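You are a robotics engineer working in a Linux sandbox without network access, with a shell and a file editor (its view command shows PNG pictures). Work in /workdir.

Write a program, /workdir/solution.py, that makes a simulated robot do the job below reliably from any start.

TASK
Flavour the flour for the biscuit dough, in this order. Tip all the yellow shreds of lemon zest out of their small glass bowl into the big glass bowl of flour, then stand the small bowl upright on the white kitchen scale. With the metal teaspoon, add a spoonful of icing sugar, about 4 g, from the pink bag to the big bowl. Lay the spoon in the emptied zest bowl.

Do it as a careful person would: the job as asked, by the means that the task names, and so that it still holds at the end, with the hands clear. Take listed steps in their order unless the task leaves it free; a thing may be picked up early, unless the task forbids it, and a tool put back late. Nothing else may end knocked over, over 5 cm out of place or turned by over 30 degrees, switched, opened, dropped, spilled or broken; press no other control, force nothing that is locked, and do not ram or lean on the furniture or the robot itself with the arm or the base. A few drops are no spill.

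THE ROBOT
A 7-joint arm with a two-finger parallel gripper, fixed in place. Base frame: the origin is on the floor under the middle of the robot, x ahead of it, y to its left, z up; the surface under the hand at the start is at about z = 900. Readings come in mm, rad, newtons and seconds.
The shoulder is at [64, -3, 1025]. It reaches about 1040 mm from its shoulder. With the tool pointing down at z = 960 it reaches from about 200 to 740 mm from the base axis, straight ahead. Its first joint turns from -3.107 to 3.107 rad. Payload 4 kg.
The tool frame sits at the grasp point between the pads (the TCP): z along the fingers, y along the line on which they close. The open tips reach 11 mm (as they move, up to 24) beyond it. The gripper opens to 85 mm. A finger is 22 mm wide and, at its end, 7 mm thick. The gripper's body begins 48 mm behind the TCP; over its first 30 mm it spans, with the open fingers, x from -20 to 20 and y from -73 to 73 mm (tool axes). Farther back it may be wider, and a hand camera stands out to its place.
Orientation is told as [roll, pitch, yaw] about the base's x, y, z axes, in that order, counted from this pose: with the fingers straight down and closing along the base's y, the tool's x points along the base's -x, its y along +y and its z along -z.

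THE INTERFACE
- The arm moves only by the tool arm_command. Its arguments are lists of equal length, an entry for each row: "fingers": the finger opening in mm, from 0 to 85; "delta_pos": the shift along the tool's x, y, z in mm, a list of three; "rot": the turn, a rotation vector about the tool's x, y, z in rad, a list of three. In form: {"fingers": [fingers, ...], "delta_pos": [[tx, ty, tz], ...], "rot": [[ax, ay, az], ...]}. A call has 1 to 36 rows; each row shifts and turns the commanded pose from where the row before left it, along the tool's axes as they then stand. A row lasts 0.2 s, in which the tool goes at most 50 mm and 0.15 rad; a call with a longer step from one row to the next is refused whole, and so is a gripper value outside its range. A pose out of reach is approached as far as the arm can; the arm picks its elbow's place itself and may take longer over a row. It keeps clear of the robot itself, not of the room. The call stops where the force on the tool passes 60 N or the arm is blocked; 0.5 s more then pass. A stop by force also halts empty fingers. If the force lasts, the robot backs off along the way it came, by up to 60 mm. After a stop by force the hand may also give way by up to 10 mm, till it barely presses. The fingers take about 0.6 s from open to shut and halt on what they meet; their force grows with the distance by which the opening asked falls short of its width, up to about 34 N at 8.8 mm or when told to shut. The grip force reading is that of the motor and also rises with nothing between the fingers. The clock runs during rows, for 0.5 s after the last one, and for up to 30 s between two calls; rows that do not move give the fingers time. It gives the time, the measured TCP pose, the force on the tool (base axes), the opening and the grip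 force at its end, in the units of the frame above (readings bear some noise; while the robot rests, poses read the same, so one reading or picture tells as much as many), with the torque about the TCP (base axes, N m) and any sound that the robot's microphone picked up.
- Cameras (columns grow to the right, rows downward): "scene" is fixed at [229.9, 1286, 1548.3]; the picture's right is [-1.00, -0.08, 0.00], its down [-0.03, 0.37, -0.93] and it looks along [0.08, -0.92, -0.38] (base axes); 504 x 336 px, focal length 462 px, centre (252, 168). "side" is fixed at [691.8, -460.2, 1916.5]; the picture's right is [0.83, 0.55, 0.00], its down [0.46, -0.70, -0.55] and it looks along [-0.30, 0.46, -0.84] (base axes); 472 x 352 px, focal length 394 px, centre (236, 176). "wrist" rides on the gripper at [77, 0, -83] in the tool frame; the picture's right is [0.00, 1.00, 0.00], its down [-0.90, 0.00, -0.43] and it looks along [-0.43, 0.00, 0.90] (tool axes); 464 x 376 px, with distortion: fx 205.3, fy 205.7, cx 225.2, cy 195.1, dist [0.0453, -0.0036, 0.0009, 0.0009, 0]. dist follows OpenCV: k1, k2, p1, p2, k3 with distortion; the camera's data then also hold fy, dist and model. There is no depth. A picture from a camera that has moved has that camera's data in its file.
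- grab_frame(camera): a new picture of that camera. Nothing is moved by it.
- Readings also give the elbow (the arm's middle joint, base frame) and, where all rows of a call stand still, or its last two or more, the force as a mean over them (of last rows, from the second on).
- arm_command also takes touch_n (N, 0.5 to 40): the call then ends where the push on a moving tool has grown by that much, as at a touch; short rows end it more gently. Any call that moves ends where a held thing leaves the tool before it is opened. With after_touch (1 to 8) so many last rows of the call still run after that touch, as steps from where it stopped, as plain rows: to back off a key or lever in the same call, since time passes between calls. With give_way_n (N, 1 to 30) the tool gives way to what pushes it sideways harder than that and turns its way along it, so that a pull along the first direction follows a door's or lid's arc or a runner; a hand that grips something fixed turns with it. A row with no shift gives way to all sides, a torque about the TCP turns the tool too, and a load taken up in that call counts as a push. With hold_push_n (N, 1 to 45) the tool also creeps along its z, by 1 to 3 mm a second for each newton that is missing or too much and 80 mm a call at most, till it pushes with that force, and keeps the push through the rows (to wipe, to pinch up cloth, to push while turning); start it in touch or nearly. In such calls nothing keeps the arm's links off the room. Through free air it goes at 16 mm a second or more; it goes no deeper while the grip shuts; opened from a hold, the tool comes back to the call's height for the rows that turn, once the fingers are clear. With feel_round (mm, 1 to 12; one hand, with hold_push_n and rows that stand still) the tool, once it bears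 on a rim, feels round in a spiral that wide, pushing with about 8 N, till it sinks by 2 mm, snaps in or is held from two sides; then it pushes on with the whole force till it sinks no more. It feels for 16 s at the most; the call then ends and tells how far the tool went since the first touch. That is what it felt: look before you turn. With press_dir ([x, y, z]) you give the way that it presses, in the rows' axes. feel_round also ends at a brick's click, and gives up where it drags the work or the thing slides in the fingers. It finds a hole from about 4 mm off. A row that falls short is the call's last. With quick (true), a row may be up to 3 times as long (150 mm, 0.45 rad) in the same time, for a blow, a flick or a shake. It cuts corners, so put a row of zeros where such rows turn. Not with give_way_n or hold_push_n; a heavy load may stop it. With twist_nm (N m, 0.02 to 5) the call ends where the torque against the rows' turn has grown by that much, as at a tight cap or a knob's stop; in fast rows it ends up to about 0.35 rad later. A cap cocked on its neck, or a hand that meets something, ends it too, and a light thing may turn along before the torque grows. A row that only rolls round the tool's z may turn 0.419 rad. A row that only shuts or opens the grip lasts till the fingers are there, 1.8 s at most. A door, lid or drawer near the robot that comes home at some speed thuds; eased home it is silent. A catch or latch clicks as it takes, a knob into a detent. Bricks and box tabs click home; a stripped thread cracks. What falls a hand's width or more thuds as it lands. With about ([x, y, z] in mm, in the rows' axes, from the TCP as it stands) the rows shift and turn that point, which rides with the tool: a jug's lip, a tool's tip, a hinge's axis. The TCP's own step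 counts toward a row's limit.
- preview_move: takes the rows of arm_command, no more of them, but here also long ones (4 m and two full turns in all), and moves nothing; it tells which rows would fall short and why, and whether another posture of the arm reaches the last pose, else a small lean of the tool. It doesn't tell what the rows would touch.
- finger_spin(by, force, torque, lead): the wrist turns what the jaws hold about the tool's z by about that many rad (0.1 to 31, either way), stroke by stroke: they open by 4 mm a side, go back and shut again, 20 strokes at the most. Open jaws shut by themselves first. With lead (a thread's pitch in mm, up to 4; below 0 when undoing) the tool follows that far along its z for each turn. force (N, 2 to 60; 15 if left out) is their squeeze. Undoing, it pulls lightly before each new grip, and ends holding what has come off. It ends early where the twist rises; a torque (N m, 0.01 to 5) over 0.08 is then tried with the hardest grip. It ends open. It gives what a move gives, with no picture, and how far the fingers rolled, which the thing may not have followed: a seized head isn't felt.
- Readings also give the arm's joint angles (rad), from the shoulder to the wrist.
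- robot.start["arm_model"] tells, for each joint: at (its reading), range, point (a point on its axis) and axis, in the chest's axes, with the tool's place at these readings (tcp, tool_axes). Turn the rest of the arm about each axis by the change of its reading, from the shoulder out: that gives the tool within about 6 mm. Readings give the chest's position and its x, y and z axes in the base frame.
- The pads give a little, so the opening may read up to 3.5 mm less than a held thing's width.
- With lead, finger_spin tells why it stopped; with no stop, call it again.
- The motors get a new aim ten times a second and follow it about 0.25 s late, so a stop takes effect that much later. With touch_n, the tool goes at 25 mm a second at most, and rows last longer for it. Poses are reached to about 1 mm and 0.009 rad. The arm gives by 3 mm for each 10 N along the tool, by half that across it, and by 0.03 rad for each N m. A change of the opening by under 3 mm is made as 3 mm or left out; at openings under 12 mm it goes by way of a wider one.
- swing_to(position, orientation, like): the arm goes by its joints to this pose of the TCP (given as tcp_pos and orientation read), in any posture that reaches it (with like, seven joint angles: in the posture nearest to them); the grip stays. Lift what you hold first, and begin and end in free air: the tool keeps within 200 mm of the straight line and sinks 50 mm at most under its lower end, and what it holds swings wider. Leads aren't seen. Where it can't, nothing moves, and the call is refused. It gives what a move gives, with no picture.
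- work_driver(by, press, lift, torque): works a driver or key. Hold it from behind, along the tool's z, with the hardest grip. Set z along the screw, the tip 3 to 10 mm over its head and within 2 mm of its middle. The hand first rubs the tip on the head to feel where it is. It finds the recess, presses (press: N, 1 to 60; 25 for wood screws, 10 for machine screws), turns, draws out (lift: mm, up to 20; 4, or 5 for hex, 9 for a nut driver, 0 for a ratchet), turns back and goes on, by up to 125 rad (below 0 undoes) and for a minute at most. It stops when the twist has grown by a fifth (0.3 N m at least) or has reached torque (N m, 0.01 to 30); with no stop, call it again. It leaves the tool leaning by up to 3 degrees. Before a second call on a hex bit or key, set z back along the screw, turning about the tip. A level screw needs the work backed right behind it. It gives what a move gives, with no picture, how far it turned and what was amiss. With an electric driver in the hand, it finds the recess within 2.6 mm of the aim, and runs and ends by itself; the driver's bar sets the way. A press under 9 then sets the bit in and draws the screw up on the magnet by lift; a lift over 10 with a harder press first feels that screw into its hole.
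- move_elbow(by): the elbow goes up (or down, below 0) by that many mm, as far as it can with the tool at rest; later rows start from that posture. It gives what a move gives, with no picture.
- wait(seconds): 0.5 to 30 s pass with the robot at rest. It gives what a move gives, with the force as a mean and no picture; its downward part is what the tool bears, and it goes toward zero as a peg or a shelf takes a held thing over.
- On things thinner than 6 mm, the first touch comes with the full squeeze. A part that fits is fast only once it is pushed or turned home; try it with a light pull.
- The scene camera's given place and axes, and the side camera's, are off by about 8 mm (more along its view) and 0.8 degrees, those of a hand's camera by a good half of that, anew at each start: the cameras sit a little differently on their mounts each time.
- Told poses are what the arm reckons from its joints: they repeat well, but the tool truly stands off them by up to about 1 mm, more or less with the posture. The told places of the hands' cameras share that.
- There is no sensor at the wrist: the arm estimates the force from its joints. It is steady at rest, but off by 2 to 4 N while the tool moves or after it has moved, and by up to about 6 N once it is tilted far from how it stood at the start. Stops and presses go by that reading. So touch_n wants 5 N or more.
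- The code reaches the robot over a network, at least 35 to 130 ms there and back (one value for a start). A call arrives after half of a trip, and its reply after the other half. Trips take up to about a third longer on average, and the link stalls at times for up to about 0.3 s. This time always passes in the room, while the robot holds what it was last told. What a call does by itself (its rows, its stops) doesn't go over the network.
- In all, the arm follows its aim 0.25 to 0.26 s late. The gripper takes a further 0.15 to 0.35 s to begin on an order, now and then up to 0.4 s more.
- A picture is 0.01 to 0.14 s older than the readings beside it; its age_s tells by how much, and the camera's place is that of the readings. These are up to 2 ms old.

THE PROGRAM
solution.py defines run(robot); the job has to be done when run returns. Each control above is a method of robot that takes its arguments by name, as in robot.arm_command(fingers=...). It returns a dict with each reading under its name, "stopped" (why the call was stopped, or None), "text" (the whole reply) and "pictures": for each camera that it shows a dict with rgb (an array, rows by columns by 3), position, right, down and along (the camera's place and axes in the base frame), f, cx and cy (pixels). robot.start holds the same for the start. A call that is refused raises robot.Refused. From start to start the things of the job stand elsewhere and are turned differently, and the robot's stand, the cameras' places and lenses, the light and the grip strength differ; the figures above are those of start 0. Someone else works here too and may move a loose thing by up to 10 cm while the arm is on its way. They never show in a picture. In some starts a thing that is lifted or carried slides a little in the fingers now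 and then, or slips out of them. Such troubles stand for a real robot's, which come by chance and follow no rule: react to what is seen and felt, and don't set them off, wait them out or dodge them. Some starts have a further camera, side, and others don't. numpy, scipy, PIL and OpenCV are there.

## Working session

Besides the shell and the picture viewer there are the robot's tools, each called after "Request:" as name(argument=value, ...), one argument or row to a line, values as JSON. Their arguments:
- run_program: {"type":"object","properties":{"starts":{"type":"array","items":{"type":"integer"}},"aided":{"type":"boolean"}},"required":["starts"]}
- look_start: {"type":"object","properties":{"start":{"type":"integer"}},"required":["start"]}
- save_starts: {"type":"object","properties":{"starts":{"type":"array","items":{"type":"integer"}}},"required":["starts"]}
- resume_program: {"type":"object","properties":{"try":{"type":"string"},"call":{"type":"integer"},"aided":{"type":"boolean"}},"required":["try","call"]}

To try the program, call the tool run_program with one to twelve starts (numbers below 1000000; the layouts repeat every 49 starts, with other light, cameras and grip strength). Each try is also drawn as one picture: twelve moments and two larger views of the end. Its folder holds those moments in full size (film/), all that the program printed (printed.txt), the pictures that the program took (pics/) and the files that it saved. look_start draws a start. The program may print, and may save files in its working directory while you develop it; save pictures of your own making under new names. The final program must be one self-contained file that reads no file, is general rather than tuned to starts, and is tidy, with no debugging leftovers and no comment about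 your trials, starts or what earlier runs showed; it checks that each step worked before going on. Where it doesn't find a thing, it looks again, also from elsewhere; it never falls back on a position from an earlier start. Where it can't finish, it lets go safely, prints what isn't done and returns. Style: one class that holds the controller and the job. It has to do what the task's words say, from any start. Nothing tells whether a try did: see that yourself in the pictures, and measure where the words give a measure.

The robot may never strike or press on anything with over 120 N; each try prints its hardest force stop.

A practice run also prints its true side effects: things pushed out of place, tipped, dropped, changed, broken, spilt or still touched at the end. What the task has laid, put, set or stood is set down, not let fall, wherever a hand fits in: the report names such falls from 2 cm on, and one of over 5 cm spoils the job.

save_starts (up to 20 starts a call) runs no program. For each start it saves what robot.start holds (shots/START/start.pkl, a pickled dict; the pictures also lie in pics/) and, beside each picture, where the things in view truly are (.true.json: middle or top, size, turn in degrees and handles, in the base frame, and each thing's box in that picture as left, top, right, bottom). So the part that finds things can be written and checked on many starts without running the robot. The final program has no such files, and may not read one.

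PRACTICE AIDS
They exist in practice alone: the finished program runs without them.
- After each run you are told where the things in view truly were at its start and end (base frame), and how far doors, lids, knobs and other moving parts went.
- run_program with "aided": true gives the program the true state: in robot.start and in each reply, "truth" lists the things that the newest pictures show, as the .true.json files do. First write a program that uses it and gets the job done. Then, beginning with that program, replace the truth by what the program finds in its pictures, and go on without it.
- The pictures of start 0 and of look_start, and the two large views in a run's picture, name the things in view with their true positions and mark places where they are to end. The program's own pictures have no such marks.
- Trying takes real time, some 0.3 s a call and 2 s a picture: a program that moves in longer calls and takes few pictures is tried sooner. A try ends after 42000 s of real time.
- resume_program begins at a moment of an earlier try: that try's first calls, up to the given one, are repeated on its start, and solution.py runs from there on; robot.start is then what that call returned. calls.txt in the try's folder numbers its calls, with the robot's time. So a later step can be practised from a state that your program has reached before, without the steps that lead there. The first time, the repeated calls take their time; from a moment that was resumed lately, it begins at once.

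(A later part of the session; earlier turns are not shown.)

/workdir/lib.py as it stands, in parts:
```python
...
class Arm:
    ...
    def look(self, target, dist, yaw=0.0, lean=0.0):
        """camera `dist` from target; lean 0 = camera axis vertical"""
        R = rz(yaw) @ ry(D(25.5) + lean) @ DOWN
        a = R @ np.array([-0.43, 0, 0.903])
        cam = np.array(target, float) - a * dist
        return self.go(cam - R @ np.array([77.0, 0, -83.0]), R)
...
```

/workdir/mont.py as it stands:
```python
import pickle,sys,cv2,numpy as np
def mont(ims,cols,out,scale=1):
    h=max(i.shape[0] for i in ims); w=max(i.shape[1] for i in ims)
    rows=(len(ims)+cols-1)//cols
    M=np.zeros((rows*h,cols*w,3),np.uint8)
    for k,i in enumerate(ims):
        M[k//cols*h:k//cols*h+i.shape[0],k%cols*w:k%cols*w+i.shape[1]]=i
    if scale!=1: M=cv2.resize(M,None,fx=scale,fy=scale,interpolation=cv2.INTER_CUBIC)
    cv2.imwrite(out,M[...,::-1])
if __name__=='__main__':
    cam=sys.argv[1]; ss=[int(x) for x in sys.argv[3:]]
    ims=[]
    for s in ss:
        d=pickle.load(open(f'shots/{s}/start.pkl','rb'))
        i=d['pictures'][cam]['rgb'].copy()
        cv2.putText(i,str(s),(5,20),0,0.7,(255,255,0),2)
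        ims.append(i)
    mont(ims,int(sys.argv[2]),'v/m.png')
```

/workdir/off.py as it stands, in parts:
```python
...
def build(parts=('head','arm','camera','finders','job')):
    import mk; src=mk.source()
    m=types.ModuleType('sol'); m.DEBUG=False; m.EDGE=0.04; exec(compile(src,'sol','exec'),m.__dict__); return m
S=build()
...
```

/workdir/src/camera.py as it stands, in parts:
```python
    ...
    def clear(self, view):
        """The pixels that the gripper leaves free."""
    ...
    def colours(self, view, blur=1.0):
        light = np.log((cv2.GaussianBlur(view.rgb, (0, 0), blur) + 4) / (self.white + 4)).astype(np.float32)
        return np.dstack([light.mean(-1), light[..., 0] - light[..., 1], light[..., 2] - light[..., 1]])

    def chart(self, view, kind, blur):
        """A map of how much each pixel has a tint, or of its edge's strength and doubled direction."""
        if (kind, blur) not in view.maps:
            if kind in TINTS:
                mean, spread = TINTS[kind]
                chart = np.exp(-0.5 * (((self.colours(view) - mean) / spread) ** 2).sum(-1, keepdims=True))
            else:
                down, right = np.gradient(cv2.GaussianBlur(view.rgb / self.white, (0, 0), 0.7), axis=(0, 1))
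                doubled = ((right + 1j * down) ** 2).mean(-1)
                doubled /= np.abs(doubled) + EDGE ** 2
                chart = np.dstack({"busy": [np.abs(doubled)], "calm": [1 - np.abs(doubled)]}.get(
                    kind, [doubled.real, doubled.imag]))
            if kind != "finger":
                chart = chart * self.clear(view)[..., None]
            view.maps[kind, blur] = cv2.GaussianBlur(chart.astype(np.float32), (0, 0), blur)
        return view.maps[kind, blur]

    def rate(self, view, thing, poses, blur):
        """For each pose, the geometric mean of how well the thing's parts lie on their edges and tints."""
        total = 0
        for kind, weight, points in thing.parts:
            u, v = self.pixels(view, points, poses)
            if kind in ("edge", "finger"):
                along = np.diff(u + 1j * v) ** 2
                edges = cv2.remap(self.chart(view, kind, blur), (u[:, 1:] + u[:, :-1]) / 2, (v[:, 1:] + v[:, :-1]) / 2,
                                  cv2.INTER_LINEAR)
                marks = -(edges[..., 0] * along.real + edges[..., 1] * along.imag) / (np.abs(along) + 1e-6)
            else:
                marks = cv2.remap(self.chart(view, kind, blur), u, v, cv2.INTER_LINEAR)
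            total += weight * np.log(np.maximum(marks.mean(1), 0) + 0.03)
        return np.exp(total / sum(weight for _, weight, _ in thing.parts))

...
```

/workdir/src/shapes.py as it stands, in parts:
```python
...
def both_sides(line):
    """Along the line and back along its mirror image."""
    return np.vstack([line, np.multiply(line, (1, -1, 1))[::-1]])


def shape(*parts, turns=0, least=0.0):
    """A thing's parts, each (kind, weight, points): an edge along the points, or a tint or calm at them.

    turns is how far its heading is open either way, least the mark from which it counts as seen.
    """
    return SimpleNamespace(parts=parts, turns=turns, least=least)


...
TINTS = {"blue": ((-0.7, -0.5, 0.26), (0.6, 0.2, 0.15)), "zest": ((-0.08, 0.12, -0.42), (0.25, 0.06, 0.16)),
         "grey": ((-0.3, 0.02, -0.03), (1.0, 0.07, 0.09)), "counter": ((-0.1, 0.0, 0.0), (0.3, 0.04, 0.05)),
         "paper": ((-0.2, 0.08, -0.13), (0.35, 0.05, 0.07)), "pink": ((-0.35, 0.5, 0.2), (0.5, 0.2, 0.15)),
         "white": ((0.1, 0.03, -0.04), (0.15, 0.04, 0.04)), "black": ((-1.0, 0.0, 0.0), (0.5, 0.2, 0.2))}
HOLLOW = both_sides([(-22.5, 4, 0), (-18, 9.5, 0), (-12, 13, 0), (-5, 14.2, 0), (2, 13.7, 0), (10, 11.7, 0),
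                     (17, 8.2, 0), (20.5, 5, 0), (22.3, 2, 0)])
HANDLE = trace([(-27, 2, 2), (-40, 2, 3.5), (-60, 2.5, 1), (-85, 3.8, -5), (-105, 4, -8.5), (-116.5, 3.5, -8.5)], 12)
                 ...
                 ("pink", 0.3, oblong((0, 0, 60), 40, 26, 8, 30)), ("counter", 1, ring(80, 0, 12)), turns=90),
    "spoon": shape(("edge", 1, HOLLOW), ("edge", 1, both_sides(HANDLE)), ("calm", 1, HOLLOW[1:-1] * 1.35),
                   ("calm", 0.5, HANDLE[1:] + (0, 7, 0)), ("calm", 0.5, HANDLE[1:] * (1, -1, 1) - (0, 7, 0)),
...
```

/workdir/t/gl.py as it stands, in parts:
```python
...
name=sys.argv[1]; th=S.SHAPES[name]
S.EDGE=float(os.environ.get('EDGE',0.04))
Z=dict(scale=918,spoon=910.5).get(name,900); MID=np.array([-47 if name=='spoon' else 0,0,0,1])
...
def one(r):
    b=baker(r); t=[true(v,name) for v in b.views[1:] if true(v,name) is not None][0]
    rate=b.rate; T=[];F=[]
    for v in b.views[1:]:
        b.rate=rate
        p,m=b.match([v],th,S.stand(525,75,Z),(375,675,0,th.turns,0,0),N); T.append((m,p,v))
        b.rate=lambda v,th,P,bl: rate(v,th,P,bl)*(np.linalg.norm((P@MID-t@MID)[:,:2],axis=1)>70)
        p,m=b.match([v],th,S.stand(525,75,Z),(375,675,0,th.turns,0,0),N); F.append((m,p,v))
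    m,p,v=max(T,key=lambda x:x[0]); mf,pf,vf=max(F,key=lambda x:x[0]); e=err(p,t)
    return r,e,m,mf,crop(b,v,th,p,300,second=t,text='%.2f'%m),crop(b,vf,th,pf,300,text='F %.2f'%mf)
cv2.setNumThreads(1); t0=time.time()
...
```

View /workdir/v/g_spoon.png

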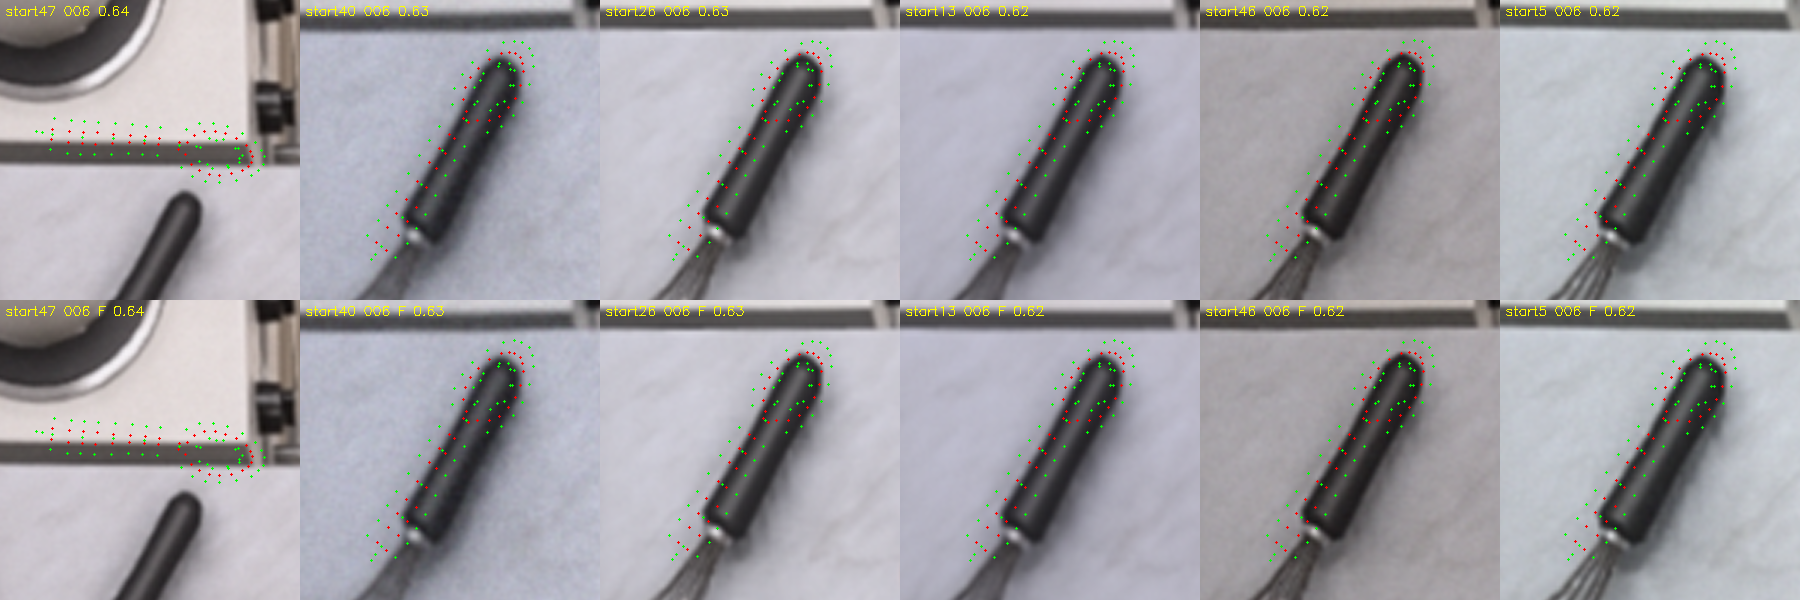

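```bash
cd /workdir && python - <<'E'
s=open('/workdir/src/shapes.py').read()
i=s.index('    "spoon": shape('); j=s.rindex('}')
s=s[:i]+'''    "spoon": shape(("edge", 1, HOLLOW), ("edge", 1, both_sides(HANDLE)), ("busy", 1, HOLLOW[::2] * 0.7),
                   ("grey", 0.5, HOLLOW[::3] * 0.6), ("calm", 1, HOLLOW[1:-1] * 1.35),
                   ("calm", 1, np.vstack([both_sides(HANDLE[1::2] + (0, 7, 0)), [(-123, 0, -8.5)] * 3])),
                   *(("counter", 0.5, (HANDLE[::2] + (0, 8, 0)) * (1, side, 1)) for side in (-1, 1)), turns=180),
'''+s[j:]
open('/workdir/src/shapes.py','w').write(s)
s=open('/workdir/off.py').read().replace('m.EDGE=0.04','m.EDGE=0.07'); open('/workdir/off.py','w').write(s)
E
sed -i "s/'EDGE',0.04/'EDGE',0.07/" t/ev.py t/gl.py
export OMP_NUM_THREADS=1 OPENBLAS_NUM_THREADS=1; python t/ev.py spoon "020*/*=spoon" "021*/0[0-5]*=spoon"; for n in spoon bag scale bowl big; do python t/gl.py $n; done; python - <<'E'
import cv2,numpy as np
cv2.imwrite('/workdir/v/m.png',np.vstack([cv2.imread(f'/workdir/v/g_{n}.png')[300:] for n in ('spoon','bag','scale','bowl','big')]))
E
```

```text
locate 24 mean [ 0.5 -0.1  0.2] sd [1.  1.4 1.2] marks [0.55 0.58 0.62 0.68]
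recheck 39 mean [ 0.5 -0.   0. ] sd [1.3 1.8 1.1] marks [0.38 0.53 0.59 0.7 ]
start13/053 te.look_from=spoon [ 4.  -5.9 -1. ] 0.62 true 0.51 tilt 0
start25/060 firm.recheck=spoon [-1.6  6.3  3.4] 0.56 true 0.41 tilt 13
start34/017 firm.recheck=spoon [ 2.3  5.1 -2.4] 0.59 true 0.43 tilt 8
start37/032 te.look_from=spoon [ -48.7   32.4 -131.4] 0.47 true 0.29 tilt 176
start38/017 firm.recheck=spoon [1.4 6.7 7.8] 0.47 true 0.27 tilt 3
start46/012 te.look_from=spoon [ 4.9  1.3 -0.4] 0.65 true 0.61 tilt 0
start47/017 firm.recheck=spoon [ 8.9 -2.1 -1.2] 0.63 true 0.47 tilt 0
spoon true [0.59 0.6  0.65 0.69] false [0.57 0.58 0.6  0.62] 53s
  err [   3.1   11.4 1030.7]
   018_start4 [ 5.8 -2.   1.3] 0.62 0.59
   019_start5 [-0.2  4.9  1.5] 0.61 0.58
   019_start9 [-6.3  9.8  6.7] 0.61 0.58
   020_start13 [5.3 2.5 1.2] 0.6 0.59
   020_start19 [-0.1  3.1  1.7] 0.61 0.6
   020_start26 [-0.4  4.6  2.7] 0.63 0.59
   021_start37 [-988.1 -124.5  136.9] 0.6 0.6
   021_start40 [1010.8  202.    81.1] 0.59 0.59
   021_start46 [ 0.6 10.8  4.9] 0.61 0.58
   021_start47 [-2.  -0.9 -0.2] 0.61 0.58
bag true [0.36 0.4  0.47 0.58] false [0.34 0.4  0.41 0.42] 22s
  err [  1.9   3.7 322.4]
   018_start3 [ 1.2 -2.3  0.9] 0.44 0.4
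   019_start9 [182.2  49.2  72.4] 0.4 0.4
   020_start15 [-1.2 -0.7  0.7] 0.42 0.4
   021_start35 [-2.2 -1.5 -1. ] 0.43 0.41
   021_start37 [-1.7 -2.5 -4.1] 0.36 0.36
   021_start38 [-322.4   -5.6   71. ] 0.41 0.41
   021_start39 [ 0.8 -1.6  4.1] 0.39 0.38
   021_start40 [ 2.1  1.3 -2.8] 0.44 0.4
scale true [0.59 0.6  0.61 0.65] false [0.27 0.32 0.37 0.38] 41s
  err [2.  3.5 4.5]
bowl true [0.37 0.38 0.47 0.6 ] false [0.3  0.37 0.45 0.45] 11s
  err [  4.7 649.7 676.1]
   018_start3 [ 500.6 -403.4    0. ] 0.4 0.4
   020_start13 [-1.   7.5  0. ] 0.38 0.36
   020_start15 [ 518.9 -395.7    0. ] 0.38 0.38
   020_start19 [ 531.5 -359.8    0. ] 0.45 0.45
   020_start26 [ 537.5 -407.5    0. ] 0.44 0.44
   020_start28 [ 533.7 -356.8    0. ] 0.45 0.45
   021_start34 [ 513.4 -439.8    0. ] 0.38 0.38
   021_start40 [ 482.8 -410.7    0. ] 0.37 0.37
   021_start47 [ 467.8 -369.6    0. ] 0.44 0.44
big true [0.21 0.38 0.51 0.61] false [0.11 0.17 0.19 0.19] 8s
  err [4.  6.1 9.1]
```

View /workdir/v/m.png

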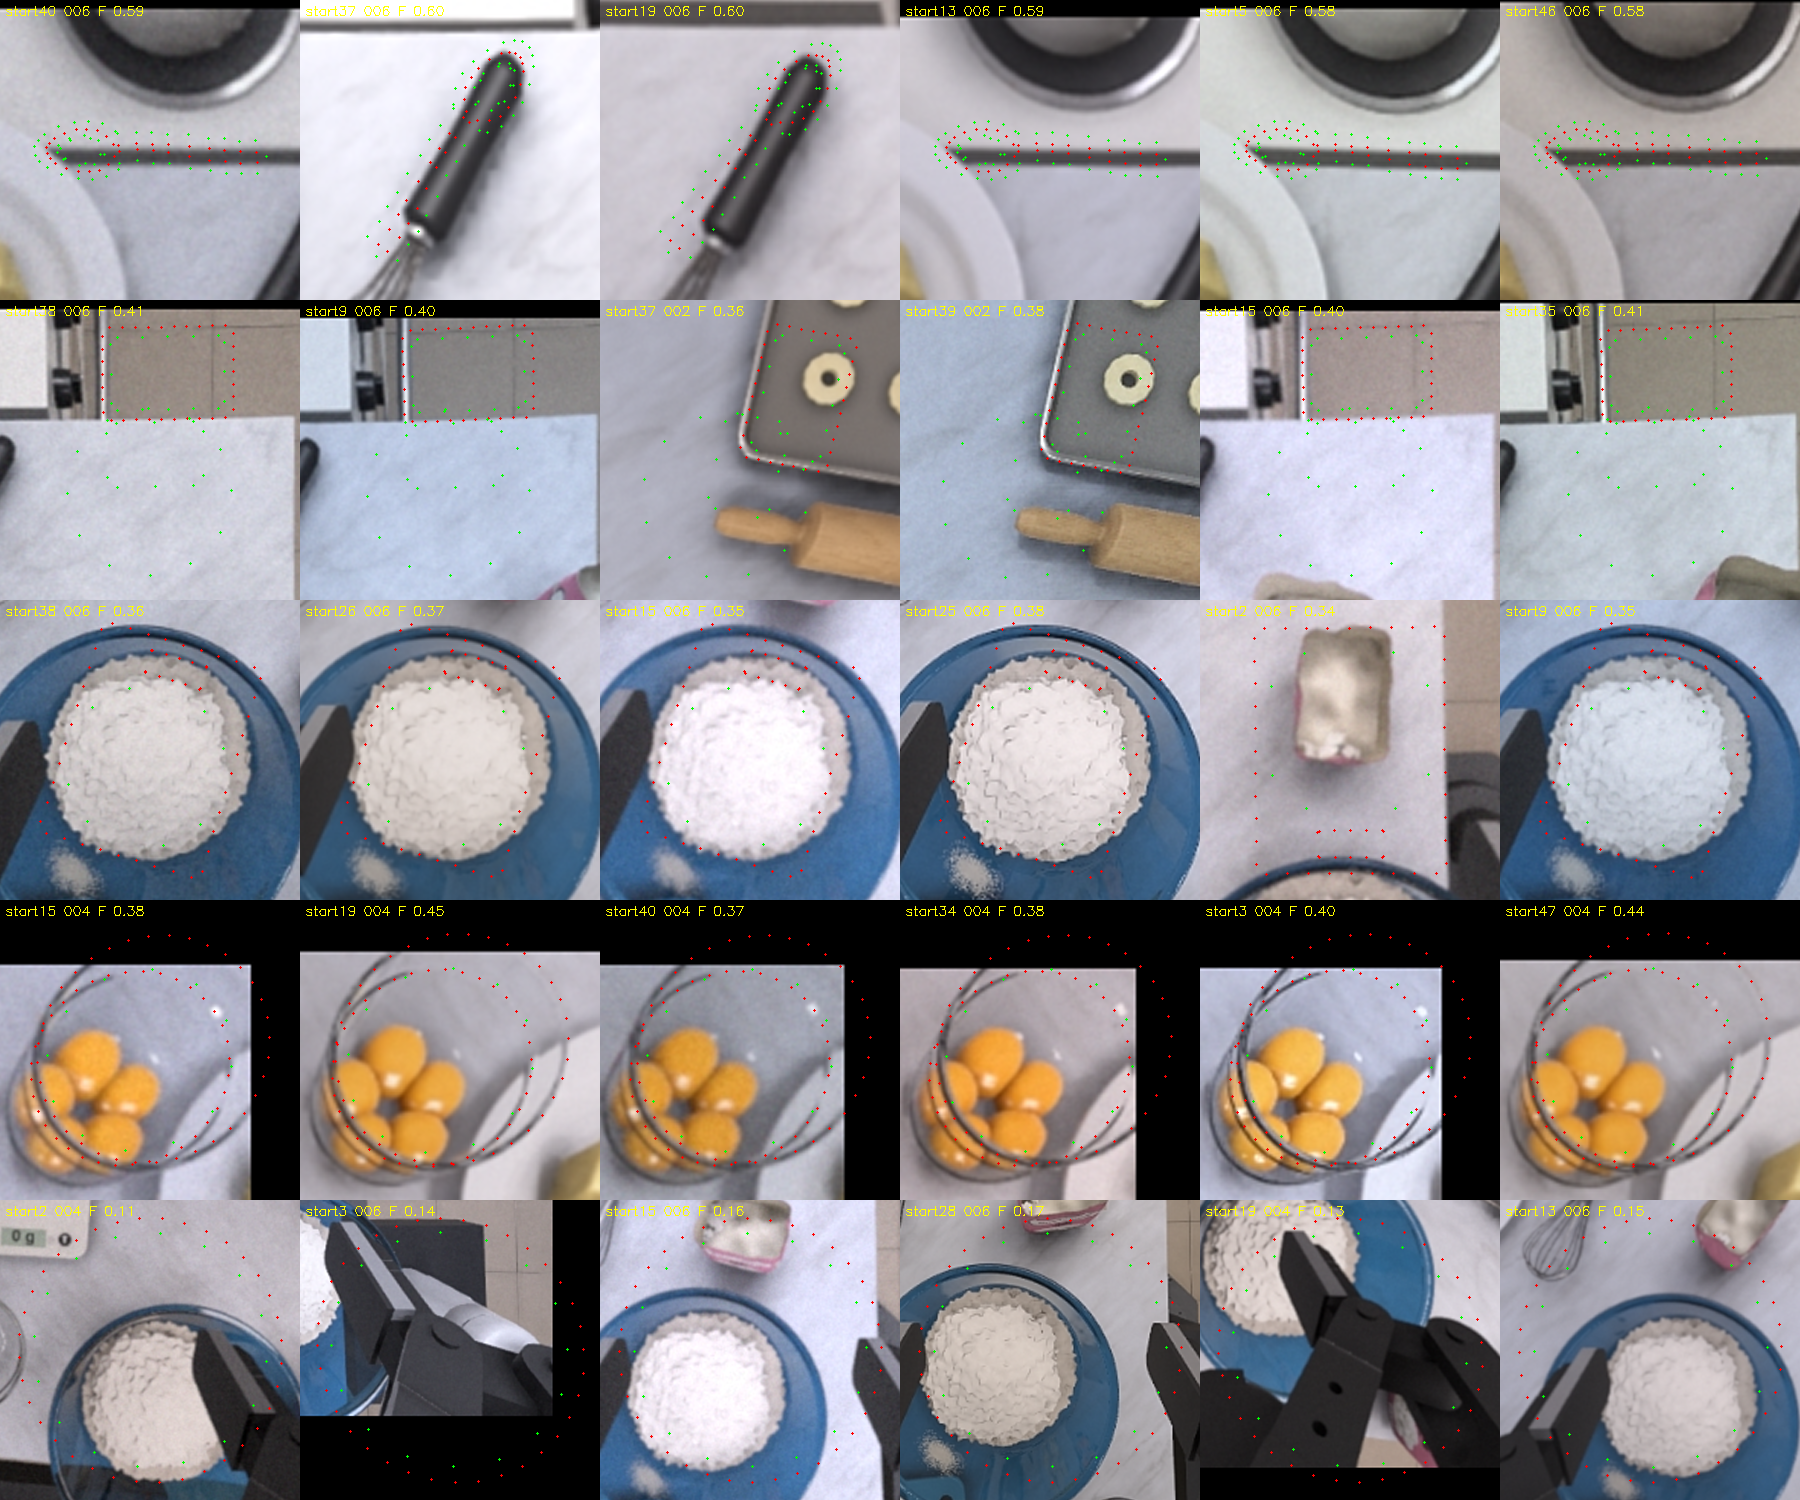

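```bash
cd /workdir && python - <<'E'
s=open('/workdir/src/camera.py').read()
i=s.index('    def chart('); j=s.index('    def rate(')
s=s[:i]+'''    def feature(self, view, kind):
        """For each pixel, its edge's strength and doubled direction, or how much it has a tint or a look."""
        if kind in TINTS:
            mean, spread = TINTS[kind]
            return np.exp(-0.5 * (((self.colours(view) - mean) / spread) ** 2).sum(-1, keepdims=True))
        if kind == "bare":
            return self.feature(view, "counter") * (1 - np.linalg.norm(self.feature(view, "edge"), axis=-1, keepdims=True))
        if kind == "metal":
            return self.feature(view, "grey") * (1 - self.feature(view, "bare"))
        down, right = np.gradient(cv2.GaussianBlur(view.rgb / self.white, (0, 0), 0.7), axis=(0, 1))
        doubled = ((right + 1j * down) ** 2).mean(-1)
        return np.dstack([doubled.real, doubled.imag]) / (np.abs(doubled)[..., None] + EDGE ** 2)

    def chart(self, view, kind, blur):
        """A feature's map, blurred, and blank where the gripper hides the view."""
        if (kind, blur) not in view.maps:
            view.maps[kind, blur] = (
                cv2.GaussianBlur(self.chart(view, kind, 0), (0, 0), blur) if blur else
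                np.float32(self.feature(view, kind) * (kind == "finger" or self.clear(view)[..., None])))
        return view.maps[kind, blur]

'''+s[j:]
open('/workdir/src/camera.py','w').write(s)
s=open('/workdir/src/shapes.py').read()
i=s.index('    "spoon": shape('); j=s.rindex('}')
s=s[:i]+'''    "spoon": shape(("edge", 0.5, HOLLOW[:9]), ("edge", 0.5, HOLLOW[9:]), ("edge", 0.7, both_sides(HANDLE)),
                   ("metal", 0.7, HOLLOW[1:7] * 0.7), ("metal", 0.7, HOLLOW[11:17] * 0.7), ("metal", 0.7, HANDLE[::2] * (1, 0, 1)),
                   ("bare", 1, HOLLOW[1:-1] * 1.4), ("bare", 0.3, np.array([(-124, 0, -8.5), (-130, 0, -8.5)])),
                   *(("bare", 0.7, (HANDLE[1::2] + (0, 8, 0)) * (1, side, 1)) for side in (-1, 1)), turns=180),
'''+s[j:]
s=s.replace('"grey": ((-0.3, 0.02, -0.03), (1.0, 0.07, 0.09))','"grey": ((-0.15, 0.02, -0.03), (0.55, 0.08, 0.1))')
open('/workdir/src/shapes.py','w').write(s)
s=open('/workdir/t/gl.py').read()
s=s.replace("    return r,e,m,mf,","    parts=lambda v,p:[rate(v,S.shape(q),p[None],1)[0] for q in th.parts]\n    return r,e,m,mf,").replace("text='F %.2f'%mf)","text='F %.2f'%mf),parts(v,p),parts(vf,pf)")
s+="\nfor k in (6,7):\n    for q in (10,50,90): print('TF'[k-6],q,np.percentile([r[k] for r in R],q,axis=0).round(2))\n"
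open('/workdir/t/gl.py','w').write(s)
E
export OMP_NUM_THREADS=1 OPENBLAS_NUM_THREADS=1; python t/ev.py spoon "020*/*=spoon" "021*/0[0-5]*=spoon"; for n in spoon; do python t/gl.py $n; done
```

```text
locate 24 mean [1.1 0.1 0.2] sd [1.2 1.2 1. ] marks [0.51 0.55 0.63 0.69]
recheck 38 mean [0.9 0.  0. ] sd [1.2 1.5 0.8] marks [0.4  0.51 0.55 0.69]
start13/053 te.look_from=spoon [ 4.7 -5.6 -1.4] 0.60 true 0.49 tilt 0
start34/017 firm.recheck=spoon [ 3.1  4.  -1.3] 0.56 true 0.43 tilt 8
start34/021 firm.recheck=spoon [ 8.9  8.2 35.3] 0.34 true 0.27 tilt 18
start37/032 te.look_from=spoon [ -48.2   32.  -131. ] 0.39 true 0.25 tilt 176
start38/017 firm.recheck=spoon [ 1.9 13.6 12.7] 0.43 true 0.22 tilt 3
start39/017 firm.recheck=spoon [ 6.6 -3.  -0.4] 0.51 true 0.42 tilt 1
start46/012 te.look_from=spoon [5.4 2.2 0.3] 0.68 true 0.58 tilt 0
start47/017 firm.recheck=spoon [ 9.  -1.2 -0.6] 0.65 true 0.46 tilt 0
spoon true [0.56 0.59 0.63 0.69] false [0.46 0.49 0.51 0.55] 60s
  err [ 3.1  7.2 11.2]
T 10 [0.26 0.24 0.36 0.63 0.66 0.61 0.66 0.76 0.75 0.71]
T 50 [0.37 0.39 0.43 0.7  0.71 0.69 0.74 0.85 0.82 0.81]
T 90 [0.49 0.53 0.53 0.75 0.76 0.73 0.78 0.95 0.93 0.86]
F 10 [0.19 0.16 0.26 0.44 0.5  0.42 0.4  0.71 0.59 0.59]
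F 50 [0.25 0.23 0.32 0.65 0.53 0.48 0.51 0.86 0.7  0.76]
F 90 [0.34 0.38 0.42 0.71 0.65 0.55 0.75 0.94 0.82 0.88]
```

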